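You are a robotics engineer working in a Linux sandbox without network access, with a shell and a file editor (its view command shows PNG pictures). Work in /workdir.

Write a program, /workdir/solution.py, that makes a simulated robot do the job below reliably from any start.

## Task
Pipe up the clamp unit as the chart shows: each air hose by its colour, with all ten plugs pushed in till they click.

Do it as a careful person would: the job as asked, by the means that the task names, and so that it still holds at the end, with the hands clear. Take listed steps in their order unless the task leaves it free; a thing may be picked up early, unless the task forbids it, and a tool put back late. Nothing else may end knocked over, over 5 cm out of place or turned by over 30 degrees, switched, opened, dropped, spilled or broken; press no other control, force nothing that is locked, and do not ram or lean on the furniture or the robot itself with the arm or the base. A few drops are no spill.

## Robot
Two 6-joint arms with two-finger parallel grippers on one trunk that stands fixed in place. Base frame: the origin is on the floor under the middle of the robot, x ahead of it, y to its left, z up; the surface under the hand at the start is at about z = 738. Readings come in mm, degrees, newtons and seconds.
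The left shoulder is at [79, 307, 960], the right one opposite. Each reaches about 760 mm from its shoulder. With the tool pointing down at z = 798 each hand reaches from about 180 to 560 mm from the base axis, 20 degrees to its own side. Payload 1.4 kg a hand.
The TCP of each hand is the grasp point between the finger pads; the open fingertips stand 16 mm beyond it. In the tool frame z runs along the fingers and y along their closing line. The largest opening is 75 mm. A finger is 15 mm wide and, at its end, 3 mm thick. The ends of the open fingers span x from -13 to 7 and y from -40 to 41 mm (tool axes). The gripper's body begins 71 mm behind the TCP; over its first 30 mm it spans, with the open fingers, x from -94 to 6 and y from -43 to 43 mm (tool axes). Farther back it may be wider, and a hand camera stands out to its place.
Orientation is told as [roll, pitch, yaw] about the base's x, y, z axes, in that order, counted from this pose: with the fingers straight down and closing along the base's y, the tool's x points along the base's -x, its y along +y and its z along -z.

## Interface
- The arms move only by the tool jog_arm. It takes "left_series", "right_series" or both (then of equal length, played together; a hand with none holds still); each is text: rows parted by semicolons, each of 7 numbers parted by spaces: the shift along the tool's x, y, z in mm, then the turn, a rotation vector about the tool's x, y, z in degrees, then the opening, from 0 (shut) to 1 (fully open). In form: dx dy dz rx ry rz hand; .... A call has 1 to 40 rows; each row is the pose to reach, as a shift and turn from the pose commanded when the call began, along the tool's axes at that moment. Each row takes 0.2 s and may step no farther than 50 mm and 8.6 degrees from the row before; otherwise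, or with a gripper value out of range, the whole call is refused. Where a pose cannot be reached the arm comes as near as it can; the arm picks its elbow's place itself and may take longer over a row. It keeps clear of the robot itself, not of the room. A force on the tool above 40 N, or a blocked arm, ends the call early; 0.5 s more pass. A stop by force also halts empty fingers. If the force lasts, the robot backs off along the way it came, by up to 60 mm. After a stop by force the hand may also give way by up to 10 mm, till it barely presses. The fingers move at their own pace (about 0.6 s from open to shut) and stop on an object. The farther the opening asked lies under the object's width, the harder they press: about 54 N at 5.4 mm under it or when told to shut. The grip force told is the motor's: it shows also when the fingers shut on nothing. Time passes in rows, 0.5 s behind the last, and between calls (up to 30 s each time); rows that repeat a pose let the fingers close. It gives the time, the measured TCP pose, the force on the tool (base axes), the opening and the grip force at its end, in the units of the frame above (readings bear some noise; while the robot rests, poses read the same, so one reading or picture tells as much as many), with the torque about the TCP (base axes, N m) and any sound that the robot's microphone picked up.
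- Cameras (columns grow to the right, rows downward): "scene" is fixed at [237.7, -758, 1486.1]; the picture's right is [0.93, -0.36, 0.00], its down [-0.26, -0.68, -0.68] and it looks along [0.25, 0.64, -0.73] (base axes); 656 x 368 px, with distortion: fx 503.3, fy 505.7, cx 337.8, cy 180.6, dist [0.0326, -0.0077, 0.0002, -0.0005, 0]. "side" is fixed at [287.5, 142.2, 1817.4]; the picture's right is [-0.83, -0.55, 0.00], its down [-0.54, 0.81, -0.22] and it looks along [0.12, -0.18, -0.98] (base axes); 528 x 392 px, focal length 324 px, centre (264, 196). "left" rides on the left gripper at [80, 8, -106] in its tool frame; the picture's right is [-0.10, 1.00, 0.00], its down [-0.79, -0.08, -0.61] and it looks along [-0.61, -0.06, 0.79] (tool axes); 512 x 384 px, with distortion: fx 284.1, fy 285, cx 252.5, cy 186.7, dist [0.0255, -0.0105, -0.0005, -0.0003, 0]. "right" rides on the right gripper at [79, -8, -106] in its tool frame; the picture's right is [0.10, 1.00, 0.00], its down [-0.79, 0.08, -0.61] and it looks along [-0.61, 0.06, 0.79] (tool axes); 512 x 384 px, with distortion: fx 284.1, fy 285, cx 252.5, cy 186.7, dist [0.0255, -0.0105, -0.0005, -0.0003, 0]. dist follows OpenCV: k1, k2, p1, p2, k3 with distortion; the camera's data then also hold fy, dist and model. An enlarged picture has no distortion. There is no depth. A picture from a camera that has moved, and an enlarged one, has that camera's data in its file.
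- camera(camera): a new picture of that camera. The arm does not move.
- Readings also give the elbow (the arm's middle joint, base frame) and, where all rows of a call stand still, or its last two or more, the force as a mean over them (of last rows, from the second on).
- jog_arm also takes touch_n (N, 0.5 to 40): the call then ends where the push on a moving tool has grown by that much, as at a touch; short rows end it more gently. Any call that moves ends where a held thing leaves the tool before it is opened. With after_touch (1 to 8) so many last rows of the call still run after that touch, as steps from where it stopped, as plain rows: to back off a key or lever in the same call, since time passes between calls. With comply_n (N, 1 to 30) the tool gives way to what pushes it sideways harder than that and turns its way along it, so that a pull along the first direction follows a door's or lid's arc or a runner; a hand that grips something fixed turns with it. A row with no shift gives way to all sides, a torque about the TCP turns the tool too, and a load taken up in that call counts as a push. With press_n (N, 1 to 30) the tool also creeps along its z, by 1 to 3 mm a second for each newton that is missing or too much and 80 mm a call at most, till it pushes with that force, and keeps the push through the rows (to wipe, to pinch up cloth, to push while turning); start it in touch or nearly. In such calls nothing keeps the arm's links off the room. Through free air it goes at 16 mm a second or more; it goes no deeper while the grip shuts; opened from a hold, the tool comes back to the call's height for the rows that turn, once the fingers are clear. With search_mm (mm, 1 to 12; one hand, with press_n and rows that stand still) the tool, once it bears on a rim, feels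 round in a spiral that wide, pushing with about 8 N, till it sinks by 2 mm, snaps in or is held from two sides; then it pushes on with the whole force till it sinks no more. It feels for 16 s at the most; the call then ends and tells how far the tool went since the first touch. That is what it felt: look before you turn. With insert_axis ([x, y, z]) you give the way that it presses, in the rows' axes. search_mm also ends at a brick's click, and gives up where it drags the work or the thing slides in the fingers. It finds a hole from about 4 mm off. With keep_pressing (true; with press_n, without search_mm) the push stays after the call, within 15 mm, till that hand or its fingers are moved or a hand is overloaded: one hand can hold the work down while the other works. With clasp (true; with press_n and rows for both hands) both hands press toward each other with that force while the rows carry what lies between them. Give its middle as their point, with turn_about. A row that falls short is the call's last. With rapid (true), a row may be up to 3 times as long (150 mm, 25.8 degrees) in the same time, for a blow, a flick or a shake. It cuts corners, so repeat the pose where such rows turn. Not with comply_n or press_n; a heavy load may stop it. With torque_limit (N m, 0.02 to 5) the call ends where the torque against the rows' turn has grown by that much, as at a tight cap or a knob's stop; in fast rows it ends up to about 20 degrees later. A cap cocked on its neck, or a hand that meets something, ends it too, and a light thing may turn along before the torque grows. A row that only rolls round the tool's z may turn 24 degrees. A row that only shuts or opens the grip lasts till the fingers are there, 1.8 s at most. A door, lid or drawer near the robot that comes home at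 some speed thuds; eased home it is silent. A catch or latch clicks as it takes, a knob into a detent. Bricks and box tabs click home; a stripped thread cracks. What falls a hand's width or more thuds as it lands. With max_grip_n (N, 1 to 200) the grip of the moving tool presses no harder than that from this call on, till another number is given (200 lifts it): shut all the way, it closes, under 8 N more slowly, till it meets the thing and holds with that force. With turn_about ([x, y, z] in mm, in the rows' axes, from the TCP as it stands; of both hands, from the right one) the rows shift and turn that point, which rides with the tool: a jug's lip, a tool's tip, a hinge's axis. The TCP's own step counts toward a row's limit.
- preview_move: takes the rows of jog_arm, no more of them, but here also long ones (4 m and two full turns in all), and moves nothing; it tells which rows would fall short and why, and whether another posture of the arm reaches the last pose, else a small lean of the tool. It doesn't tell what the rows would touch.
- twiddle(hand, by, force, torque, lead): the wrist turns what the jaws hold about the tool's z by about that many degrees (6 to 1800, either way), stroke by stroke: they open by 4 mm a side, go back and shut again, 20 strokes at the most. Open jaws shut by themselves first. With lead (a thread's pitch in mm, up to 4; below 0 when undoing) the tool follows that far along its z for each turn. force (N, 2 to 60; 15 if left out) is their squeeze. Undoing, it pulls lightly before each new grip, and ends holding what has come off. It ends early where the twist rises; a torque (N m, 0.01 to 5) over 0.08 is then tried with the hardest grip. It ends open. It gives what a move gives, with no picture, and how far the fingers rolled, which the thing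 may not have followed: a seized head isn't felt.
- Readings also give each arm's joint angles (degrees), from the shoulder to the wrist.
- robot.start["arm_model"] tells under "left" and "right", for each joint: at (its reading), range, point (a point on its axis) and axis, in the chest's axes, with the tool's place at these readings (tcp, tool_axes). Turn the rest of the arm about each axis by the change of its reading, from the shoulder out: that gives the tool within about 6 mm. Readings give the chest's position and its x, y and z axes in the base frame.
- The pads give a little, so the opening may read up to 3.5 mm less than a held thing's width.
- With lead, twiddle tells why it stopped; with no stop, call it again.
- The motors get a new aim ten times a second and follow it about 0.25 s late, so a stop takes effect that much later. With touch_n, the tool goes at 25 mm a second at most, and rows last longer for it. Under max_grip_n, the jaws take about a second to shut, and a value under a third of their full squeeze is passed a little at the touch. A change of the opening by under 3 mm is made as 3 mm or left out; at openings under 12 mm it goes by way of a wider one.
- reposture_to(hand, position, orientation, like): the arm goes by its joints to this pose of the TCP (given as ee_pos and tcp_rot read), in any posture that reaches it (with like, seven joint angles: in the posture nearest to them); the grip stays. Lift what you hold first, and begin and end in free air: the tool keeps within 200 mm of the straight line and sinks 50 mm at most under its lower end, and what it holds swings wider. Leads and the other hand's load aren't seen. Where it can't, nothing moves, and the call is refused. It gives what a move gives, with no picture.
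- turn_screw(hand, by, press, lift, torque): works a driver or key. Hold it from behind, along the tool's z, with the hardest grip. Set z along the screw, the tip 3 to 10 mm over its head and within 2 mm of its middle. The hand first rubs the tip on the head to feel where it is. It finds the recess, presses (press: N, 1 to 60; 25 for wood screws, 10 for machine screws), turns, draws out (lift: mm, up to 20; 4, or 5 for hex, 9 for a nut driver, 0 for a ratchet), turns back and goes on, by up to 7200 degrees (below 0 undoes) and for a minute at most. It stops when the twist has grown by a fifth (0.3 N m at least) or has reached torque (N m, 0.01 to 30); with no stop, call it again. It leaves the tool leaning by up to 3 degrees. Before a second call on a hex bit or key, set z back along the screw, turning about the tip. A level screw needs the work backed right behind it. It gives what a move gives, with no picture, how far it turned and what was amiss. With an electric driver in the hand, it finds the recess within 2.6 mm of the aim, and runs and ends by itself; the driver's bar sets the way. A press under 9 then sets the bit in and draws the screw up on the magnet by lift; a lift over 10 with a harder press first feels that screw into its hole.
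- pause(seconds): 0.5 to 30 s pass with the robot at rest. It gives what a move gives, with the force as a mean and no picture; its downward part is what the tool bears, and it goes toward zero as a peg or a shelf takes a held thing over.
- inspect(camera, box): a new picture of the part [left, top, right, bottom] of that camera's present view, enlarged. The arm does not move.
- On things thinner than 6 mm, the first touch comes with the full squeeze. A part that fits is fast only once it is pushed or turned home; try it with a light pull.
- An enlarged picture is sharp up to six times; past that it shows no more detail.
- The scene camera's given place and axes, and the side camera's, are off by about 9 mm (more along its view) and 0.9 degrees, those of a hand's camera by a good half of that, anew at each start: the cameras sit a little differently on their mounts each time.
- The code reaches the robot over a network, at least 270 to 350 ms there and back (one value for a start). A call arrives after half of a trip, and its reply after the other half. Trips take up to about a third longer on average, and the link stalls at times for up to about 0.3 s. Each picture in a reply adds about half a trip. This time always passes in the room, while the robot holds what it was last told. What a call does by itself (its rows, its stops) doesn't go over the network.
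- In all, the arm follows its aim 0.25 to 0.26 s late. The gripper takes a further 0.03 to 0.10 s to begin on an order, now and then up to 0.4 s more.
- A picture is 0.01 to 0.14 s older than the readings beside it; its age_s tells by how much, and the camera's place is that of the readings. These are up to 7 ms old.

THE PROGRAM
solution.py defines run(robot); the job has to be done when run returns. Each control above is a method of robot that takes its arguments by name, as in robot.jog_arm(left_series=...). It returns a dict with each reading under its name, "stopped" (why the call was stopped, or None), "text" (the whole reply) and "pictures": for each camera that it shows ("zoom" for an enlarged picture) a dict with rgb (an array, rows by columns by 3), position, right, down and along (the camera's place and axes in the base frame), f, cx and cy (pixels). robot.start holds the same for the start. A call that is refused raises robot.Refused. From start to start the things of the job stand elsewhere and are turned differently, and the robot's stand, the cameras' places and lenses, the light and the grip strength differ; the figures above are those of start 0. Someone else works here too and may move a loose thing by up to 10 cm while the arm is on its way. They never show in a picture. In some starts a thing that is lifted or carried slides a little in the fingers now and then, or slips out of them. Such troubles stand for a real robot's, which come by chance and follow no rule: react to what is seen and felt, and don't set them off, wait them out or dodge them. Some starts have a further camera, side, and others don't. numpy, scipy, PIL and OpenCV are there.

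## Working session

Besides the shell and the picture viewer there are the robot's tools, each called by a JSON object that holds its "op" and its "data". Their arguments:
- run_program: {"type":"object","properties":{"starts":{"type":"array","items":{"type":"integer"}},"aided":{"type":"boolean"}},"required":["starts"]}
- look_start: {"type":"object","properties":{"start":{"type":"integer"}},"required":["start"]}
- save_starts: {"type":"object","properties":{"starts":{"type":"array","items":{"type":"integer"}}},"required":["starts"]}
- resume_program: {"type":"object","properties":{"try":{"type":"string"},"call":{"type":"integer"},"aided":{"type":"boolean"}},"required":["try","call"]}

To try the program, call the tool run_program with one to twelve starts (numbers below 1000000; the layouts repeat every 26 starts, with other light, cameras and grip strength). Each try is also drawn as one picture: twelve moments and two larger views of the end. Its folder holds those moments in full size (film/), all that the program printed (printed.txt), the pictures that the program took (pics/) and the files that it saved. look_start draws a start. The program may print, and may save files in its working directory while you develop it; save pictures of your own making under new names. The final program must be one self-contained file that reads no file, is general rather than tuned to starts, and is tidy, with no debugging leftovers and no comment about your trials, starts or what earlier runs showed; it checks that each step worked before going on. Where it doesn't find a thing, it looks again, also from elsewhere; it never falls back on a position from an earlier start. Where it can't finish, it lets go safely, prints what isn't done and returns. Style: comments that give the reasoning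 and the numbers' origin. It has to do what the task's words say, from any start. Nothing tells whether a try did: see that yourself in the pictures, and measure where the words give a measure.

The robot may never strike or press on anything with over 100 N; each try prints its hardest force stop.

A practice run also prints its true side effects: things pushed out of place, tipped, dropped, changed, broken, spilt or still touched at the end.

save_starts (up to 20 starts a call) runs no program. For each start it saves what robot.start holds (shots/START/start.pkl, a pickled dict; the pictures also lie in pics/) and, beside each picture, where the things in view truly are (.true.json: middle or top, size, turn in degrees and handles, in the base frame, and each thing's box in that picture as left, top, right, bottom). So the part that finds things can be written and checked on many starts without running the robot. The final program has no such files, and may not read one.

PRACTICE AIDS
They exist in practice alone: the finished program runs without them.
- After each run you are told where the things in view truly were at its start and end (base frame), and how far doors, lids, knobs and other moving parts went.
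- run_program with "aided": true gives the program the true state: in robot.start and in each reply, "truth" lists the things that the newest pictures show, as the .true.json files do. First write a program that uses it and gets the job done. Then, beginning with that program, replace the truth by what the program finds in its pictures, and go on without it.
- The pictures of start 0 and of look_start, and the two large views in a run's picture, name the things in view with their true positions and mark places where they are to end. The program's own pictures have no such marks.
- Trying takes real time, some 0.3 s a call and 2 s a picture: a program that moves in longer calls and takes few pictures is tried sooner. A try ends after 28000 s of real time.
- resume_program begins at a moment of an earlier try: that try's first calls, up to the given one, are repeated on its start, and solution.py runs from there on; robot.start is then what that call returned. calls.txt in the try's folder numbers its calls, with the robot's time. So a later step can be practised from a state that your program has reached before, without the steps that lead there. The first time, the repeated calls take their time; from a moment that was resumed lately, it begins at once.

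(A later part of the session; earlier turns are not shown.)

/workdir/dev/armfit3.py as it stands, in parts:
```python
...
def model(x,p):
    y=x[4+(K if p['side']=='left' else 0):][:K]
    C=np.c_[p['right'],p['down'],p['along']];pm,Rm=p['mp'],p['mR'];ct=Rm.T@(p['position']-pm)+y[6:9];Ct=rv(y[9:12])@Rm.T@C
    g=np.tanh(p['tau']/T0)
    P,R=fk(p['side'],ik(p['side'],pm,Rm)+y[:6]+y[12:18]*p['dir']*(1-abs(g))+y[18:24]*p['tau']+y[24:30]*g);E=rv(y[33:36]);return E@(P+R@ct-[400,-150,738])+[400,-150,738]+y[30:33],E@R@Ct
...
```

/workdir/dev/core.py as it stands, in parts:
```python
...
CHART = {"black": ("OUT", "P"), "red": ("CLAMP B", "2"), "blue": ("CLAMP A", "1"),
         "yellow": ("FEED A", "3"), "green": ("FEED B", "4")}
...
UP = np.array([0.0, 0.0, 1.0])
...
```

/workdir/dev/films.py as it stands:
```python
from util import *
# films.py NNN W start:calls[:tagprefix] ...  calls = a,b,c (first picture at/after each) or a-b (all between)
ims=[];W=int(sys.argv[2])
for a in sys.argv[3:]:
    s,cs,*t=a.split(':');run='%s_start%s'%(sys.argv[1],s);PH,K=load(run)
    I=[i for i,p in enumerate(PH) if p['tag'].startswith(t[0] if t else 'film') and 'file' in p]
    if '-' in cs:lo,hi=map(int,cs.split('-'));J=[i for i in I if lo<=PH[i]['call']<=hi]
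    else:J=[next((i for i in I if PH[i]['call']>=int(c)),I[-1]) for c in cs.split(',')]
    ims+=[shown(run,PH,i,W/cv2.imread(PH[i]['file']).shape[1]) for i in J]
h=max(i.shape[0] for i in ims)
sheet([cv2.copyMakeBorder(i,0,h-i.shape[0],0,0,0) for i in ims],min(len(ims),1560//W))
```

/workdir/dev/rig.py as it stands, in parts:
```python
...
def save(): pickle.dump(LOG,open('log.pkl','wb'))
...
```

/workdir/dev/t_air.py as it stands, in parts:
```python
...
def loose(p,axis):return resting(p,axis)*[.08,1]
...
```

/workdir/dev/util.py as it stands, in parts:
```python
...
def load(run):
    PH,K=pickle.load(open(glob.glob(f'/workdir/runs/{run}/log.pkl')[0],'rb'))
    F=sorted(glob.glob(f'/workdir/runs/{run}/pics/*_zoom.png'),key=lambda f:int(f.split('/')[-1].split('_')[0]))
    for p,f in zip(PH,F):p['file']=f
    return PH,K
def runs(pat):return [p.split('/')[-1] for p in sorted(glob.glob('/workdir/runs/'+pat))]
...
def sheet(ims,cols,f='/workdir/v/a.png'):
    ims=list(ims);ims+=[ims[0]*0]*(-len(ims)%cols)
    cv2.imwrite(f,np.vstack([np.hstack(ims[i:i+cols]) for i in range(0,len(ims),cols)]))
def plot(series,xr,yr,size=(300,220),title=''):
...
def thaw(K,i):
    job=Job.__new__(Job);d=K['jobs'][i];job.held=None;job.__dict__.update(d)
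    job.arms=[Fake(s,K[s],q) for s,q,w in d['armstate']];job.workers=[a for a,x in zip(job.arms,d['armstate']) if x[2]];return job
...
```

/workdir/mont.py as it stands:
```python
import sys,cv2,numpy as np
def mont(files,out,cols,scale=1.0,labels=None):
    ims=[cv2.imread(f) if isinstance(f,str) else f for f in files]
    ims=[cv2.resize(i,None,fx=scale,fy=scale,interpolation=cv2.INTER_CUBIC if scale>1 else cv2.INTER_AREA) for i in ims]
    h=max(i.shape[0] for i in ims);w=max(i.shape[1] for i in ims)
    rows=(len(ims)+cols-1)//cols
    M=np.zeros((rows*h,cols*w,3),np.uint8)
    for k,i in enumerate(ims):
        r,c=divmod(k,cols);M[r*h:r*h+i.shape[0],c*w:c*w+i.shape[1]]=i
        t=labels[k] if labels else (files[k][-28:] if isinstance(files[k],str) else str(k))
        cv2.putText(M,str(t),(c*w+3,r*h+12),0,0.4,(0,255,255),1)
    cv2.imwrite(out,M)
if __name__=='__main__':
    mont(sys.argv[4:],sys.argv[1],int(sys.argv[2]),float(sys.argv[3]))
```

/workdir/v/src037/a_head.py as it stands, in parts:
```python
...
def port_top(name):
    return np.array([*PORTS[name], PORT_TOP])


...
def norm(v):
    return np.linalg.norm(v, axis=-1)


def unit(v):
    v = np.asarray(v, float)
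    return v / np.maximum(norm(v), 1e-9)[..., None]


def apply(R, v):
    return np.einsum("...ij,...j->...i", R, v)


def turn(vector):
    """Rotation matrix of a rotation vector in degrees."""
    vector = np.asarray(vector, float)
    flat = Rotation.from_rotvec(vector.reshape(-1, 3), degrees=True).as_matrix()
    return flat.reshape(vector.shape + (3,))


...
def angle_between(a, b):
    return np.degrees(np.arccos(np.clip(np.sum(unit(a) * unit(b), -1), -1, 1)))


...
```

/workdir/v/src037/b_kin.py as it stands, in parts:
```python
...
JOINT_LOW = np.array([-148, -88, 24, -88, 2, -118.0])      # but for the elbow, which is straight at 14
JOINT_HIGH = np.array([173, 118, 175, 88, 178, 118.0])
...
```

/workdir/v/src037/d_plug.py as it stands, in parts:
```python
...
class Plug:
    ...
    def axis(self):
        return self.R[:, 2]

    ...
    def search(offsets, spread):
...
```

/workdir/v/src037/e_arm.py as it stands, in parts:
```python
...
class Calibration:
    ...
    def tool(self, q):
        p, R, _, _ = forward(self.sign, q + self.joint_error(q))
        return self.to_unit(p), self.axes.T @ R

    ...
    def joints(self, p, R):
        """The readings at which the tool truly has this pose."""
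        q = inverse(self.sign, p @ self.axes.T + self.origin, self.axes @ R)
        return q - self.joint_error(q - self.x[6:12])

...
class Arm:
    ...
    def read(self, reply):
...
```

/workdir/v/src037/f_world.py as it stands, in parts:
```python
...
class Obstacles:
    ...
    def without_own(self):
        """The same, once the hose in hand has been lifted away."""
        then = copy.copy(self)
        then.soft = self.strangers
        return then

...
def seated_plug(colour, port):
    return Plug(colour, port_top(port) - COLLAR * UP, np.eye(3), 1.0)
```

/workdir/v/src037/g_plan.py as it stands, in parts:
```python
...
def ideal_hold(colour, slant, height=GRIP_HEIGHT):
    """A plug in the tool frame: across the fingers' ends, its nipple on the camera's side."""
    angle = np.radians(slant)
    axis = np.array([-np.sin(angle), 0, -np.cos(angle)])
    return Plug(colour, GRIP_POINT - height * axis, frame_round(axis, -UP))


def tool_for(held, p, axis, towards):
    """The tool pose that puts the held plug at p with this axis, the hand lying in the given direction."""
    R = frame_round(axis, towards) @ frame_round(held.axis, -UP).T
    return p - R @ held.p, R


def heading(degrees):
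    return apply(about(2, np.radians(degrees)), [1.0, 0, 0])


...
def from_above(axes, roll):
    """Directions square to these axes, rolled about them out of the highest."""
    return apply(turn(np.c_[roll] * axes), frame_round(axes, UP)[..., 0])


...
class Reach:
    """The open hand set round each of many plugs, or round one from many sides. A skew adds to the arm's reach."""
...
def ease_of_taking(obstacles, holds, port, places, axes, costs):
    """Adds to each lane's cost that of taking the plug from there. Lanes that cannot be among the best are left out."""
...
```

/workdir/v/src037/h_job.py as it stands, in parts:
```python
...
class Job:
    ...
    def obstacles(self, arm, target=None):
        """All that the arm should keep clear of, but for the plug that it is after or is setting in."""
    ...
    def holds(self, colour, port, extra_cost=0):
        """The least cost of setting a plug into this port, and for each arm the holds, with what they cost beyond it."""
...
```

View /workdir/v/a.png

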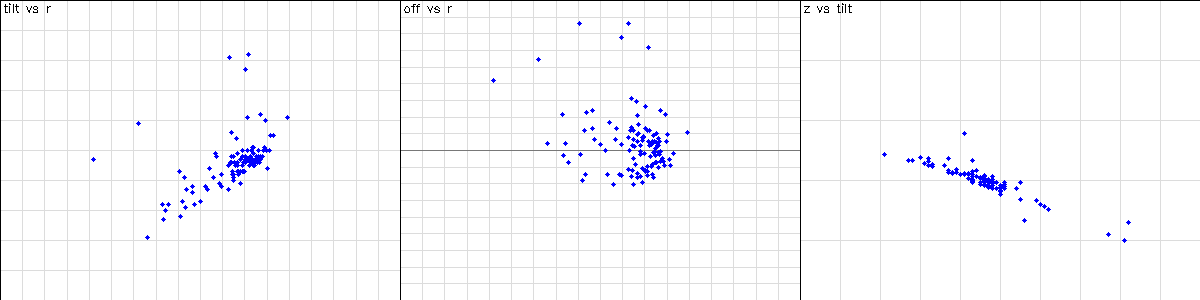

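```bash
cd /workdir; cat src/d_plug.py
```

```text
# ---------------------------------------------------------------------------
# Plugs in pictures. A plug's frame has its origin in the middle of the hexagon,
# where the fingers take it, z towards the hose and x through one of the corners.
# ---------------------------------------------------------------------------
TIP, COLLAR, BODY, SHOULDER_OF_PLUG, NECK, HOSE_END = -25.0, -12.0, -5.0, 14.0, 16.0, 22.0
CORNER_RADIUS, FLAT_RADIUS, NIPPLE_RADIUS, HOSE_RADIUS, HOSE_LENGTH = 9.0, 7.8, 3.75, 3.0, 280.0
# Hue, its tolerance and the least saturation. The table has brass's hue, but a saturation under 0.5.
PAINTS = {"red": (2, 20, 0.40), "brass": (45, 19, 0.48), "yellow": (46, 17, 0.55),
          "green": (120, 35, 0.28), "blue": (221, 24, 0.22)}


class Plug:
    def __init__(self, colour, p, R, score=0.0):
        self.colour, self.p, self.R, self.score = colour, p, R, score

    @property
    def axis(self):
        return self.R[:, 2]

    def at(self, z):
        return self.p + np.multiply.outer(z, self.axis)

    def into(self, p, R):
        """The same plug told in the frame with this origin and these axes."""
        return Plug(self.colour, (self.p - p) @ R, R.T @ self.R, self.score)

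    def out_of(self, p, R):
        return Plug(self.colour, p + R @ self.p, R @ self.R, self.score)


def frame_round(axis, towards):
    """Axes with the given z, and x as near to the other direction as can be."""
    z = unit(axis)
    y = unit(np.cross(z, towards))
    return np.stack([np.cross(y, z), y, np.broadcast_to(z, y.shape)], -1)


def tint(view, colour):
    """For each pixel, from 0 to 1, how far it has this colour."""
    if colour not in view.tints:
        hue, saturation, value = cv2.split(cv2.cvtColor(blur(view.rgb, 0.6), cv2.COLOR_RGB2HSV))
        chroma = saturation * value
        if colour == "black":                               # mid grey where it mirrors a lamp
            share = np.clip((150 - value) / 65, 0, 1) * np.clip((22 - chroma) / 10, 0, 1)
        else:
            middle, tolerance, least = PAINTS[colour]
            glare = (value > 235) & (abs(hue - 55) < 8)     # brass then turns pale lemon
            share = (np.clip((tolerance - abs((hue - middle + 180) % 360 - 180)) / 8, 0, 1)
                     * np.clip((chroma / (value + 5) + 0.3 * glare - least) / 0.11, 0, 1))
        view.tints[colour] = cv2.morphologyEx(share.astype(np.float32), cv2.MORPH_CLOSE, disc(1))
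    return view.tints[colour]


def colour_match(view, colour, distance):
    """A function that tells, from 0 to 1, how well plugs at p with these axes fit the picture's colours."""
    sigma = max(0.5, 0.6 * view.f / distance)
    own, brass = tint(view, colour), tint(view, "brass")
    layers = blur(np.dstack([own, brass]), sigma)
    # Each patch: heights, offsets across, the radius it lies on, then weights for own colour and brass.
    patches = [((-3.5, 0.5, 4.5, 8.5, 12.5), (-6.8, -3, 3, 6.8), 8.3, (0.40, 0)),
               ((-10.7, -8.5, -6.3), (-6.8, -3, 0, 3, 6.8), 8.3, (0, 0.40)),
               ((18, 22, 26, 30), (-1.5, 1.5), 0, (0.20, 0)),
               ((-3, 2, 7, 12), (-10.5, 10.5), 0, (-0.15, 0)),
               ((19, 23), (-7.5, 7.5), 0, (-0.15, 0)),
               ((-11, -8.5, -6), (-10.5, 10.5), 0, (0, -0.15)),
               ((-16,), (-7.5, 7.5), 0, (-0.05, -0.10)),
               ((-19, -23), (-2, 2), 0, (-0.05, -0.20))]
    samples = np.array([(z, across, np.sqrt(max(radius ** 2 - across ** 2, 0)), *np.divide(weights, len(zs) * len(ys)))
                        for zs, ys, radius, weights in patches for z in zs for across in ys])

    def match(p, axis):
        points = p[..., None, :] + samples[:, 2::-1] @ np.swapaxes(frame_round(axis, view.p - p), -1, -2)
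        pixels = view.project(points)
        return np.einsum("...ij,ij,...i->...", lookup(layers, pixels), samples[:, 3:], view.shows(pixels))

    return match


def rough_fit(view, colour, places, axes, scatter, prior):
    """The best colour match near these guesses, by scattering new ones ever more closely round the best."""
    rng = np.random.default_rng(0)
    match = colour_match(view, colour, norm(places[0] - view.p))
    sight = unit(places[0] - view.p)
    places, axes = places[:, None], axes[:, None]
    for size, kept in ((1, 40), (0.7, 16), (0.5, 8), (0.35, 4), (0.25, 3), (0.15, 2), (0.1, 1), (0.06, 1)):
        noise = rng.normal(size=(len(axes), max(12, 400 // len(axes)), 7)) * size
        noise[:, 0] = 0
        places = places + scatter * noise[..., :3] + 2 * scatter * noise[..., 3:4] * sight
        axes = unit(axes + 0.25 * noise[..., 4:])
        score = match(places, axes) - 0.03 * np.log1p((prior(places, axes) ** 2).sum(-1))
        rows = np.argsort(-score.max(1))[:kept]
        best = rows, score[rows].argmax(1)
        places, axes = places[best][:, None], axes[best][:, None]
    p, axis = places[0, 0], axes[0, 0]
    return Plug(colour, p, frame_round(axis, view.p - p), match(p, axis))


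def hexagon_edges(eye, radius, lengthwise, rings):
    """Points on those edges of a hexagonal prism that the eye sees, each with the edge's direction."""
    angles = np.radians(np.arange(7) * 60)
    corners = radius * np.c_[np.cos(angles), np.sin(angles), np.zeros(7)]
    middles = (corners[:-1] + corners[1:]) / 2
    facing = np.sum(unit(middles) * unit(eye - middles), 1)
    near_end = [z for z in rings[:1] + rings[-1:] if np.sign(z) * unit(eye)[2] > 0.65]
    edges = []
    for k in range(6):
        if max(facing[k], facing[k - 1]) > 0:
            edges += [(corners[k] + z * UP, UP) for z in lengthwise]
        side = corners[k + 1] - corners[k]
        edges += [(corners[k] + share * side + z * UP, unit(side))
                  for z in (rings if facing[k] > 0.15 else near_end) for share in (0.2, 0.4, 0.6, 0.8)]
    return edges


def round_edges(eye, profile):
    """The same for the two outlines of a turned part, given as heights and radii."""
    out, edges = unit(eye * [1, 1, 0]), []
    for z, radius in profile:
        cosine = min(radius / norm(eye[:2]), 1)
        edges += [(radius * (cosine * out + side * np.sqrt(1 - cosine ** 2) * np.cross(UP, out)) + z * UP, UP)
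                  for side in (-1, 1)]
    return edges


def plug_edges(eye):
    lengthwise = np.r_[np.linspace(COLLAR + 1, BODY - 1, 5), np.linspace(BODY + 1.5, SHOULDER_OF_PLUG - 1.5, 7)]
    return (hexagon_edges(eye, CORNER_RADIUS, lengthwise, (COLLAR, BODY, SHOULDER_OF_PLUG))
            + round_edges(eye, [(z, NIPPLE_RADIUS) for z in (-22.3, -21, -19.7, -14.3, -13.2)])
            + round_edges(eye, [(18, 4.53), (19.5, 4.33), (21, 4.13)]))


def find_edges(view, points, directions, reach):
    """The clearest edge across each point, within reach mm: its pixel, its normal and its contrast."""
    pixels = view.project(points)
    along = unit(view.project(points + 0.1 * directions) - pixels)
    normal = along[:, ::-1] * [1, -1]
    scale = view.f / norm(points[0] - view.p)
    count = int(np.ceil(reach * scale)) + 2
    steps = np.arange(-count - 1, count + 2)
    places = (pixels[:, None, None] + steps[:, None, None] * normal[:, None, None]
              + np.linspace(-0.5, 0.5, 5)[:, None] * scale * along[:, None, None])
    profile = lookup(view.smooth, places).mean(2)
    slope = norm(profile[:, 2:] - profile[:, :-2])
    inner = slope[:, 1:-1]
    peaks = (inner >= slope[:, :-2]) & (inner >= slope[:, 2:])
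    k = (peaks * np.sqrt(inner) * np.exp(-(steps[2:-2] / count) ** 2)).argmax(1)
    before, peak, after = (slope[np.arange(len(k)), k + i] for i in range(3))
    offset = steps[2:-2][k] + np.clip(vertex(before, peak, after), -1, 1)
    contrast = peak * peaks.any(1) * view.shows(pixels, count)
    return pixels + offset[:, None] * normal, normal, contrast


def edge_fit(view, p, R, edges, prior, reaches):
    """Move a model onto the picture's edges. Gives its pose and the share of its edges that were found."""
    probes = np.vstack([np.zeros(6), 0.01 * np.eye(6)])
    probe_turns = turn(probes[:, 3:])
    for reach in reaches:
        points, directions = np.transpose(edges((view.p - p) @ R), (1, 0, 2))
        pixels, normal, contrast = find_edges(view, p + points @ R.T, directions @ R.T, reach)
        trust = np.clip((contrast - 2) / 8, 0, 1)           # the grain alone makes edges of 2 grey levels
        tolerance = max(0.5, 0.25 * reach * view.f / norm(p - view.p))
        for widen in (3, 1.5, 1, 1):
            ps, Rs = p + probes[:, :3], probe_turns @ R
            misses = np.sum((view.project(ps[:, None] + points @ Rs.transpose(0, 2, 1)) - pixels) * normal, -1)
            weight = np.sqrt(trust) / (1 + (misses[0] / (widen * tolerance)) ** 2)
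            residuals = np.c_[misses * weight / (2 * tolerance), prior(ps, Rs[..., 2]), probes / 5]
            step = np.linalg.lstsq((residuals[1:] - residuals[0]).T / 0.01, -residuals[0], rcond=None)[0]
            p, R = p + step[:3], turn(step[3:]) @ R
    return p, R, np.mean(trust / (1 + (misses[0] / tolerance) ** 2))


def fine_fit(view, guesses, prior):
    """Refine rough poses on the hexagon's edges. Colour tells little about the roll, the lean towards the
    camera and the distance, and a glaring facet draws it aside: so these are varied until the edges fit well."""
    rng, colour = np.random.default_rng(0), guesses[0].colour
    match = colour_match(view, colour, norm(guesses[0].p - view.p))

    def attempt(start, roll=0, aside=0, lean=0, slide=0, nearer=0, reaches=(2, 1.2, 0.7)):
        sight = unit(view.p - start.p)
        across = unit(np.cross(start.axis, sight))
        p, R, found = edge_fit(view, start.at(slide) + nearer * sight + aside * across,
                               turn(lean * across) @ start.R @ turn([0, 0, roll]), plug_edges, prior, reaches)
        # Seen end on, the long edges shrink to points, which fit anywhere.
        odd = 0.01 * np.log1p((prior(p, R[:, 2]) ** 2).sum()) + 0.15 * (R[:, 2] @ sight) ** 20
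        # Shadows and fingers pass for black as well, so that a black plug never matches as well as the others.
        return Plug(colour, p, R, 0.6 * found + 0.4 * match(p, R[:, 2]) - odd + 0.06 * (colour == "black"))

    fits = [attempt(guess, roll) for guess in guesses for roll in range(0, 60, 10)]
    if max(fit.score for fit in fits) < 0.7:
        fits += [attempt(guesses[0], roll, aside) for roll in (0, 20, 40) for aside in (-6, -3, 3, 6)]
    for _ in range(4):
        best = max(fits, key=lambda fit: fit.score)
        if best.score > 0.84:
            break
        fits += [attempt(start, *rng.normal(size=5) * [20, 1, 14, 1.5, 5]) for start in 6 * [best] + 3 * guesses[:1]]
    return attempt(max(fits, key=lambda fit: fit.score), reaches=(0.7, 0.5, 0.4))


def resting(p, axis):
    """Prior of a loose plug: it mostly rests on the table or leans on the chart, and never tip upwards."""
    rise = axis[..., 2]
    flank = FLAT_RADIUS * np.sqrt(np.maximum(1 - rise ** 2, 0))
    lowest = p[..., 2] + np.minimum.reduce([TIP * rise - flank / 3, COLLAR * rise - flank, NECK * rise - flank])
    on_table = lowest / np.where(lowest > 0, 5, 1.5)
    on_chart = 3 + abs((p - [CHART_FOOT, 0, 0]) @ CHART_NORMAL) / 10
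    return np.stack([np.minimum(on_table, on_chart), np.minimum(rise, 0) / 0.3], -1)


def all_directions(count):
    """Unit vectors spread evenly from straight up to a little under the level."""
    height = np.linspace(0.99, -0.25, count)
    angle = np.arange(count) * np.pi * (3 - np.sqrt(5))
    return np.c_[np.sqrt(1 - height ** 2) * np.cos(angle), np.sqrt(1 - height ** 2) * np.sin(angle), height]


def spot_plugs(view, colour, count):
    """Rough poses of what looks most like plugs of this colour: brass next to a thick blob of it."""
    def depth_inside(mask):
        return cv2.distanceTransform(mask.astype(np.uint8), cv2.DIST_L2, 5).clip(0, 1e3) * mm

    pixels = np.dstack(np.indices(view.rgb.shape[:2])[::-1])
    rays = view.ray(pixels)
    distance = (view.p[2] - 12) / np.maximum(-rays[..., 2], 0.05)
    mm = distance / view.f
    blob = depth_inside(tint(view, colour) > 0.5)
    if colour == "yellow":                          # collar and body run together
        merit, offset = np.minimum(blob, 12) / 2 - 2, 0
    else:
        merit, offset = np.minimum(depth_inside(tint(view, "brass") > 0.4), 4) - 1, (COLLAR + BODY) / 2
        merit -= 0.4 * np.maximum(depth_inside(blob < 4.5) - 10, 0) + 0.05 * depth_inside(blob < 6).clip(0, 20) - 0.5
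    merit *= np.all(abs((view.p + distance[..., None] * rays)[..., :2] - [250, 0]) < [380, 600], -1)
    for name in PORTS:                              # the ports' nuts are of brass as well
        nut = port_top(name) - 10 * UP
        merit[norm(pixels - view.project(nut)) * norm(nut - view.p) < 13 * view.f] = 0
    axes = all_directions(160)
    raised = np.maximum(0, np.arange(len(axes)) % 7 - 4) * 45.0
    plugs = []
    for _ in range(count):
        peak = np.unravel_index(merit.argmax(), merit.shape)
        if merit[peak] <= 0:
            break
        merit[norm(pixels - pixels[peak]) * mm[peak] < 14] = 0
        places = view.p + np.outer(distance[peak] - raised, rays[peak]) - offset * axes
        plugs.append(rough_fit(view, colour, places, axes, 2.5, resting))
    return sorted(plugs, key=lambda plug: -plug.score)


def refit(view, plug, prior):
    """Find again a plug that should be within a few millimetres of the given pose."""
    rough = rough_fit(view, plug.colour, np.tile(plug.p, (30, 1)), np.tile(plug.axis, (30, 1)), 2.5, prior)
    rough.R = frame_round(rough.axis, plug.R[:, 0])
    return fine_fit(view, [rough, plug], prior)


def measure(view, colour, expected=None):
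    """A loose plug in an enlarged picture: where it is expected, or else anywhere; at rest, or else in the air."""
    def afloat(p, axis):
        return resting(p, axis) * np.where(p[..., 2:] > FLAT_RADIUS, [0.06, 1], 1)

    fits = []
    if expected:
        fits.append(refit(view, expected, afloat if resting(expected.p, expected.axis)[0] > 2 else resting))
    if all(fit.score < 0.7 for fit in fits):
        fits += [fine_fit(view, [guess], resting) for guess in spot_plugs(view, colour, 2)]
    best = max(fits, key=lambda fit: fit.score, default=None)
    if best and 0.3 < best.score < 0.8:
        heights, axes = np.arange(320) % 16 * 10.0, all_directions(320)
        places = best.p + np.outer(np.minimum(heights, 0.5 * norm(view.p - best.p)), unit(view.p - best.p))
        raised = fine_fit(view, [rough_fit(view, colour, places, axes, 2.5, afloat), best], afloat)
        return raised if raised.score > best.score + 0.06 else best
    return best


def off_line(view, plug, other):
    """How far the other plug lies from the line of sight to this one."""
    return norm(np.cross(other.p - view.p, unit(plug.p - view.p)))


def is_open(view, port):
    return any(norm(find_marks(view, 2)[0] - port_top(port)) < 1)


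def stands_high(view, seated):
    """Whether the picture clearly shows that this plug is not home. One that is reads within 2 mm."""
    def prior(p, axis):
        return np.concatenate([(p - seated.p) / [1, 1, 8], axis[..., :2] / 0.02], -1)

    fits = [refit(view, Plug(seated.colour, seated.at(rise), seated.R), prior) for rise in (0, 5, 10)]
    found = max(fits, key=lambda fit: fit.score)
    return found.score > 0.48 and found.p[2] - seated.p[2] > 3


def port_edges(eye):
    """A port: a bevelled steel sleeve on a brass nut. The origin is the middle of its top."""
    edges = round_edges(eye, [(z, 9.8) for z in np.linspace(-7.3, -1.7, 8)])
    facing = np.arctan2(eye[1], eye[0])
    rims = [(9.0, 0, 0), (9.8, -8.05, 0)] + [(9.0, 0, np.pi)] * int(unit(eye)[2] > 0.03)
    for radius, z, side in rims:
        for angle in facing + side + np.linspace(-1.15, 1.15, 8):
            out = np.array([np.cos(angle), np.sin(angle), 0])
            edges.append((radius * out + z * UP, np.cross(UP, out)))
    return edges + hexagon_edges(eye, 10.8, np.linspace(-12.4, -9.2, 3), ())


def find_port(view, expected):
    """The middle of a port's top, and how well it fits. Calibration mostly puts it within 2 mm of its place."""
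    def search(offsets, spread):
        def prior(p, axis):
            return np.concatenate([(p - expected) / spread, axis[..., :2] / 0.01], -1)

        fits = [edge_fit(view, expected + aside * across + up * UP, np.eye(3), port_edges, prior, (1.5, 0.7))
                for aside, up in zip(*grid(offsets, offsets))]
        p, R, _ = max(fits, key=lambda fit: fit[2] - 0.007 * (norm(fit[0] - expected) / spread) ** 2)
        return edge_fit(view, p, R, port_edges, prior, (0.5, 0.4))[::2]

    across = unit(np.cross(UP, view.p - expected))
    near = search((0, -2.5, 2.5), 1.5)
    wide = near if near[1] > 0.6 else search(np.arange(-7.5, 8, 2.5), 4.0)
    return wide if wide[1] > max(0.5, near[1] + 0.1) else near
```

```bash
cd /workdir/dev; sed -n 1,69p ../src/b_kin.py | grep -n "JOINT_\|STIFF" ; cat > t_323.py <<'E'
from util import *
PH,K=load('037_start323')
for i,d in enumerate(K['jobs']):
    if d['n'] not in(354,420,557,811):continue
    job=thaw(K,i);job.setbacks=[]
    plug=job.loose['yellow'][0];arm=job.arms[1];ob=job.obstacles(arm,plug);print(d['n'],plug.p,plug.axis.round(2).tolist())
    roll=np.arange(-120,121,15.);sides=from_above(np.tile(plug.axis,(len(roll),1)),roll)
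    for sl in(50,62):
      for skew in(0,28,-28):
        h=ideal_hold('yellow',sl);r=Reach(ob,h,plug.p,plug.axis,sides,skew)
        p,R=tool_for(h,plug.p,apply(turn(skew*sides),plug.axis),sides);q=arm.model.joints(p,R)
        m=np.minimum(q-JOINT_LOW,JOINT_HIGH-q)
        print(sl,skew,' '.join('%d:s%.0f,j%d%+.0f,c%.0f'%(a,s,np.argmin(x)+1,x.min(),c) for a,s,x,c in zip(roll,r.short,m,r.cost) if x.min()>-8))
E
python3 t_323.py
```

```text
7:JOINT_LOW = np.array([-148, -88, 24, -88, 2, -118.0])      # but for the elbow, which is straight at 14
8:JOINT_HIGH = np.array([173, 118, 175, 88, 178, 118.0])
354 [ 203.8 -138.8   13.3] [-0.82, -0.1, 0.56]
50 0 -120:s36,j4-5,cinf -105:s42,j5+23,cinf -90:s40,j6+2,cinf 90:s40,j6+13,cinf 105:s42,j4+22,cinf 120:s36,j4-7,cinf
50 28 -90:s71,j4+4,cinf 60:s3,j6-7,cinf 75:s17,j6+0,cinf 90:s49,j6+11,cinf 105:s48,j5+24,cinf 120:s35,j5+19,cinf
50 -28 -120:s35,j5+16,cinf -105:s48,j6+17,cinf -90:s49,j6-0,cinf 90:s71,j4-1,cinf
62 0 -105:s39,j5+8,cinf 90:s42,j6-6,cinf 105:s39,j5+12,cinf
62 28 -90:s72,j6+0,cinf 90:s52,j6-4,cinf 105:s46,j5+11,cinf 120:s28,j5+8,cinf
62 -28 -120:s28,j5+5,cinf -105:s46,j6-3,cinf 90:s72,j5+8,cinf
420 [ 184.3 -195.3   15.1] [-0.85, 0.23, 0.48]
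50 0 -105:s25,j4-6,cinf -90:s23,j4+21,cinf -75:s5,j6+4,cinf 105:s25,j5+9,cinf
50 28 -75:s23,j6+0,cinf 120:s30,j6+2,cinf
50 -28 -120:s30,j4+11,cinf -105:s44,j5+32,cinf -90:s45,j6+26,cinf -75:s14,j6+12,cinf -60:s1,j6+3,cinf -45:s0,j6-4,cinf 90:s46,j4+1,cinf
62 0 -90:s24,j6+20,cinf
62 28 
62 -28 -105:s42,j5+18,cinf -90:s48,j6+18,cinf -75:s17,j6+2,cinf -60:s4,j6-6,cinf
557 [ 155.3 -228.1   16. ] [-0.76, 0.4, 0.51]
50 0 -90:s14,j4+10,cinf -75:s1,j6+13,cinf -60:s0,j6-3,cinf
50 28 -75:s19,j4-7,cinf
50 -28 -120:s17,j4+1,cinf -105:s30,j4+33,cinf -90:s31,j6+36,cinf -75:s8,j6+22,cinf -60:s0,j6+12,c254 -45:s0,j6+5,c306 -30:s0,j6+0,cinf -15:s0,j6-4,cinf 0:s0,j6-7,cinf
62 0 -90:s15,j4+14,cinf -75:s5,j6+3,cinf
62 28 -75:s19,j6-5,cinf
62 -28 -105:s28,j4+19,cinf -90:s34,j5+29,cinf -75:s12,j6+14,cinf -60:s1,j6+4,cinf -45:s0,j6-2,cinf -30:s0,j6-6,cinf -15:s0,j6-8,cinf
811 [ 131.4 -172.2   16.6] [-0.84, -0.17, 0.52]
50 0 -105:s10,j6+8,cinf 75:s0,j6+0,cinf 90:s8,j4+23,cinf
50 28 -90:s35,j6+2,cinf 30:s0,j6-8,cinf 45:s0,j6-4,cinf 60:s0,j6+2,cinf 75:s5,j6+10,cinf 90:s24,j6+22,cinf 105:s23,j5+27,cinf 120:s9,j4+13,cinf
50 -28 -120:s9,j6+1,cinf 75:s17,j6-2,cinf
62 0 90:s10,j6+11,cinf
62 28 75:s9,j6-3,cinf 90:s27,j6+9,cinf 105:s21,j5+13,cinf
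62 -28 
```

```bash
cd /workdir/dev; cat > t_323.py <<'E'
from util import *
def table(job,c):
    p0,port=CHART[c][::-1];job.seated={p0};job.loose={x:[] for x in CHART};job.curves={};job.setbacks=[]
    least,H=job.holds(c,port);A=np.arange(-70,71,10.);print(c,'least %.0f'%least,A.astype(int))
    for tilt,off in((35,0),(47,0),(47,20),(47,-20),(60,0),(60,25),(60,-25)):
        t=np.radians(tilt);X=np.cos(t)*UP-np.sin(t)*heading(A+off);P=port_top(p0)*[1,1,0]+(185+tilt)*heading(A)+(25*np.cos(t)+3*np.sin(t))*UP;o=[]
        for a in job.arms:
            ob=job.obstacles(a,seated_plug(c,port)).without_own()
            o.append(' '.join('%3.0f'%x if x<999 else '  .' for x in [ease_of_taking(ob,H[a],port,P[k:k+1],X[k:k+1],np.zeros(1))[0] for k in range(len(A))]))
        print('%2d %+3d'%(tilt,off),' | '.join(o))
if __name__=='__main__':
  PH,K=load('037_start323');job=thaw(K,3);table(job,'yellow');table(job,'green')
E
python3 t_323.py
```

```text
yellow least 1 [-70 -60 -50 -40 -30 -20 -10   0  10  20  30  40  50  60  70]
35  +0   .   .   .   .   .   .   .   .   .   .   .   .   .   .   . |   .   .   3   0   0   0   1   1   1   .   .   .   .   .   .
47  +0   .   .   .   .   .   .   .   .   .   .   .   .   .   .   . |   .   .   8   1   2   2   5   5   5   .   .   .   .   .   .
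47 +20   .   .   .   .   .   .   .   .   .   .   .   .   .   .   . |   .   .  43  39   5 101   .   .   .   .   .   .   .   .   .
47 -20   .   .   .   .   .   .   .   .   .   .   .   .   .   .   . |   . 128   0   0   0   1   1   1   2   2   5   5  21   .   .
60  +0   .   .   .   .   .   .   .   .   .   .   .   .   .   .   . |   .  57  22  13  79  94 173   .   .   .   .   .   .   .   .
60 +25   .   .   .   .   .   .   .   .   .   .   .   .   .   .   . |   .   .   .   .   .   .   .   .   .   .   .   .   .   .   .
60 -25   .   .   .   .   .   .   .   .   .   .   .   .   .   .   . |   .   1   0   1   1   2   7  12  18  82 160   .   .   .   .
green least 1 [-70 -60 -50 -40 -30 -20 -10   0  10  20  30  40  50  60  70]
35  +0   .   .   .   .   .   .   .   .   .   .   .   .   .   .   . |   1   .   2   0   0   1   1   1   .   .   .   .   .   .   .
47  +0   .   .   .   .   .   .   .   .   .   .   .   .   .   .   . |   1  58   7   6   2   5   5   5   .   .   .   .   .   .   .
47 +20   .   .   .   .   .   .   .   .   .   .   .   .   .   .   . |   4   .  57  19 102   .   .   .   .   .   .   .   .   .   .
47 -20   .   .   .   .   .   .   .   .   .   .   .   .   .   .   . |   0  34   0   0   1   1   1   2   2   5   5  12   .   .   .
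60  +0   .   .   .   .   .   .   .   .   .   .   .   .   .   .   . |   7  40  24  79  91 170   .   .   .   .   .   .   .   .   .
60 +25   .   .   .   .   .   .   .   .   .   .   .   .   .   .   . | 164   .   .   .   .   .   .   .   .   .   .   .   .   .   .
60 -25   .   .   .   .   .   .   .   .   .   .   .   .   .   .   . |   0   1   1   1   2   5  12  16  80 117   .   .   .   .   .
```

```bash
cd /workdir/dev; grep -h " lay \|survey yellow" ../runs/037_start323/trace.txt | sed 's/  */ /g' | cut -c1-110 | awk '$1>450'; python3 films.py 037 390 323:811-842 323:557-600 323:501-556
```

```text
454 819 survey yellow ['p[ 186.6 -197.9 15. ] tilt 62 az -17 s0.79']
472 861 lay p[ 188.8 -197.1 16.6] tilt 84 az -16 s0.43
488 878 survey yellow ['p[ 181.9 -200.4 15.6] tilt 61 az -18 s0.77']
500 878 survey yellow ['p[ 0. -46. 50.3] tilt 0 az -180 s1.00', 'p[ 181.9 -200.4 15.7] tilt 61 az -18 s0.79']
556 992 survey yellow ['p[ 155.3 -228.1 16. ] tilt 60 az -28 s0.75']
570 1032 lay p[ 194.8 -158.5 31. ] tilt 45 az -30 s0.49
628 1137 survey yellow []
681 1233 survey yellow ['p[ 0. -46. 50.3] tilt 0 az -180 s1.00']
744 1347 survey yellow ['p[ 111.4 -242.9 18.7] tilt 54 az -31 s0.65']
756 1347 survey yellow ['p[ 0. -46. 50.3] tilt 0 az -180 s1.00', 'p[ 111.4 -242.9 18.7] tilt 54 az -31 s0.66']
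810 1469 survey yellow ['p[ 131.4 -172.2 16.6] tilt 59 az 11 s0.86']
826 1511 lay p[ 194.8 -158.5 31. ] tilt 45 az -30 s0.59
842 1535 survey yellow ['p[ 138.8 -149.4 15.7] tilt 59 az 13 s0.80']
858 1578 lay p[ 194.8 -158.5 31. ] tilt 45 az -30 s0.53
877 1602 survey yellow ['p[ 124.9 -156. 16.3] tilt 59 az 6 s0.79']
891 1642 lay p[ 159.1 -205.1 31. ] tilt 45 az -45 s0.47
907 1667 survey yellow ['p[ 127.7 -167.3 18.2] tilt 56 az -2 s0.69']
919 1667 survey yellow ['p[ 0. -46. 50.3] tilt 0 az -180 s1.00', 'p[ 127.6 -167.2 18.4] tilt 56 az -2 s0.71']
975 1778 survey yellow ['p[ 129.2 -143.8 20.2] tilt 47 az 5 s0.68']
995 1821 survey yellow ['p[ 113.3 -151.3 14.3] tilt 67 az 10 s0.82']
1011 1860 lay p[ 194.8 -158.5 31. ] tilt 45 az -30 s0.57
```

View /workdir/v/a.png

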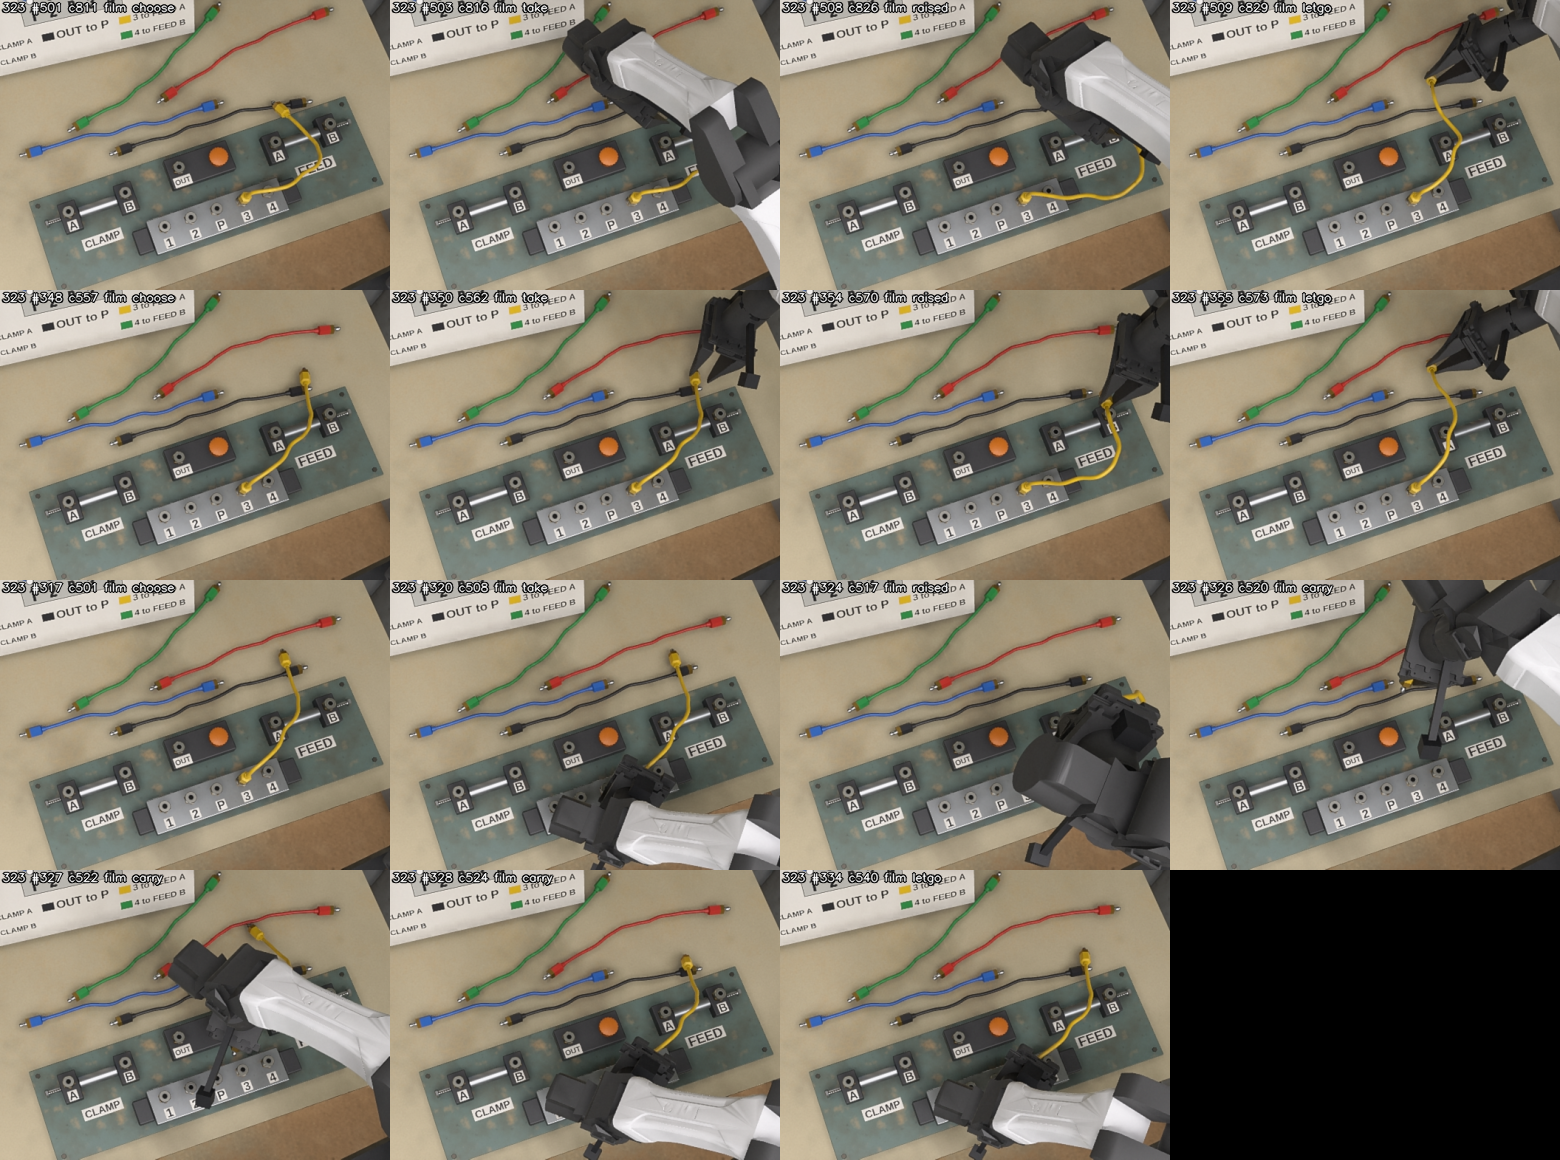

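```bash
cd /workdir/dev; cat t_land.py
```

```text
from util import *
import re
az=lambda v:np.degrees(np.arctan2(v[1],v[0]))
E=[]
for run in runs(sys.argv[1]):
    L=open('../runs/%s/trace.txt'%run).read().split('\n');PH,K=load(run)
    for l in L:
        m=re.search(r'carried (.*) side (\S+) aim (\S+)',l)
        if not m:continue
        n=int(l.split()[0]);port=m[1];c=next(c for c in CHART if port in CHART[c]);j=next(j for j in K['jobs'] if j['n']>n)
        if port not in j['seated'] or not j['loose'][c]:print(run,n,'none');continue
        p=j['loose'][c][0];v=p.p-port_top(port);rel=(float(m[2])-float(m[3])+180)%360-180
        E.append((az(v)-float(m[3]),rel,norm(v[:2]),angle_between(p.axis,UP),'%s:%d %s aim %s'%(run[9:],n,port,m[3])))
print(len(E),np.percentile([abs(e[0]) for e in E],[25,50,75,90]),np.percentile([e[2] for e in E],[0,10,50,90,100]))
print('; '.join('%s err %.0f rel %.0f r %.0f t %.0f'%(e[4],*e[:4]) for e in sorted(E,key=lambda e:-abs(e[0]))[:14]))
```

```bash
cd /workdir/dev; cat > t_land3.py <<'E'
from util import *
import re
az=lambda v:np.degrees(np.arctan2(v[...,1],v[...,0]));wr=lambda a:(a+180)%360-180
E=[];h=ideal_hold('red',55)
for run in runs('03[2-7]_*'):
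    L=open('../runs/%s/trace.txt'%run).read().split('\n')
    try:PH,K=load(run)
    except Exception:continue
    C={c['n']:c for c in K['calls']};mv=[]
    for i,l in enumerate(L):
        if 'move go<carry' in l or 'move raise_hose' in l:mv.append(int(l.split()[0]))
        m=re.search(r'carried (.*) side (\S+) aim (\S+)',l)
        if not m or m[1] not in '12P34' or len(mv)<4:continue
        n=int(l.split()[0]);port=m[1];c=next(c for c in CHART if port in CHART[c]);j=next(j for j in K['jobs'] if j['n']>n)
        if port not in j['seated'] or not j['loose'][c]:continue
        if any('carried' in x for x in L[i+1:] if x.split() and x.split()[0].isdigit() and int(x.split()[0])<j['n']):continue
        p=j['loose'][c][0];v=p.p-port_top(port);side,aim=float(m[2]),float(m[3]);row=[]
        if norm(v)<100:continue
        for k in mv[-4:-1]:
            cc=C[max(x for x in C if x<=k)];P,R=K[cc['side']].tool(cc['q']);X=R@h.axis;t=angle_between(X,UP)
            hand=az(turn(unit(np.cross(X,UP))*t)@-R[:,2]);row+=[wr(az(X)-hand+side-aim),wr(az(X)-aim),t]
        E.append([wr(az(v)-aim),wr(az(-p.axis)-az(v)) if p.score>.65 else 0,wr(side+180-aim),*row,norm(v[:2]),aim])
        if '323' in run or abs(E[-1][0])>30:print(run,n,port,np.round(E[-1]).astype(int))
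E=np.array(E);np.save('land.npy',E);print(len(E),E[:,0].std())
N=['opp','tw0','az0','t0','twH','azH','tH','twL','azL','tL']
sheet([plot([(E[:,k],E[:,0],(255,0,0),0)],(-120,120),(-70,70),(380,260),'err vs '+N[k-2]) for k in(2,3,6,7,9,10)]+[plot([(E[:,0],E[:,1],(255,0,0),0)],(-70,70),(-70,70),(380,260),'off vs err'),plot([(E[:,9],E[:,1],(255,0,0),0)],(-120,120),(-70,70),(380,260),'off vs twL')],4)
for cols in([2],[6],[9],[10],[9,10],[6,9,10],[2,6,7,9,10]):
    b=np.linalg.lstsq(E[:,cols],E[:,0],rcond=None)[0];print([N[k-2] for k in cols],b.round(2).tolist(),(E[:,0]-E[:,cols]@b).std().round(1))
E
python3 t_land3.py
```

```text
035_start102 553 1 [ 32 -14 -10   7  96  65 -24 -15  38  -3 -27  38 219 -10]
035_start12 287 2 [ -35   17 -106 -130 -149   73   -1   20   42  -31   -2   40  214   50]
035_start200 295 1 [ 31 -15 -14  14 105  63 -32 -21  34 -29 -45  42 220 -10]
035_start201 655 1 [ 35   0 -14   0 127  95 -32 -20  34 -30 -46  42 213 -10]
035_start204 188 3 [ 51   0 105 131 129  94   5 -19  45   3 -11  41 219 -25]
035_start205 332 3 [ 51 -15 107 124 152  85   4 -14  46   1  -6  41 233 -35]
035_start209 191 2 [ 33 -15  92 109  91  83  28 -18  41  29  -3  45 228  20]
035_start209 392 3 [ 50 -11 107 128 145  91   1 -17  49  -4 -13  49 229 -15]
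035_start21 201 3 [ 57 -19 105 123 160  92  16 -22  48  -2 -10  47 229 -45]
035_start21 324 2 [ -49    6  -86 -102 -139   92  -31   13   35   15   30   43  229   50]
035_start4 805 4 [ 31   4 106 120 179  80   6 -16  51   2   0  46 210 -50]
037_start308 426 2 [ -60   -5  -58  -64 -123   92  -87  -17   31  -12   18   41  225   50]
037_start322 878 1 [  46  -14  -58  -71 -104   90    7   25   39  -54  -29   38  203  -10]
037_start323 131 3 [  3   0 -24 -10 145  77 -12   3  32  -6  -5  36 223 -20]
037_start323 216 3 [  -3   10  -36 -134 -107    2  -50  -21   42  -18  -13   42  249  -20]
037_start323 319 3 [ -4  31 -36 -69 -43   6 -50 -20  45 -19 -14  46 224 -20]
037_start323 387 3 [ -14   24  -27 -114  -89    5  -43  -18   40  -10   -8   41  237  -25]
037_start323 524 3 [ -30   22  -32 -115 -102   16  -47  -23   40  -13  -12   41  239  -20]
037_start323 702 3 [ -40   29  -36 -146 -120    2  -51  -22   42  -19  -14   43  226  -20]
037_start323 778 3 [ -24   55  -32  177 -160    2  -47  -22   40  -14  -13   41  182  -20]
037_start323 941 3 [ -17   42  -32 -128 -107    3  -46  -20   39  -13  -11   41  162  -20]
112 20.18350908404863
['opp'] [0.2] 15.9
['twH'] [0.22] 18.2
['twL'] [0.11] 20.0
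['azL'] [-0.42] 18.9
['twL', 'azL'] [0.47, -0.82] 16.7
['twH', 'twL', 'azL'] [0.13, 0.35, -0.73] 15.9
['opp', 'twH', 'azH', 'twL', 'azL'] [0.38, -0.47, 1.09, 0.4, -0.92] 12.9
```

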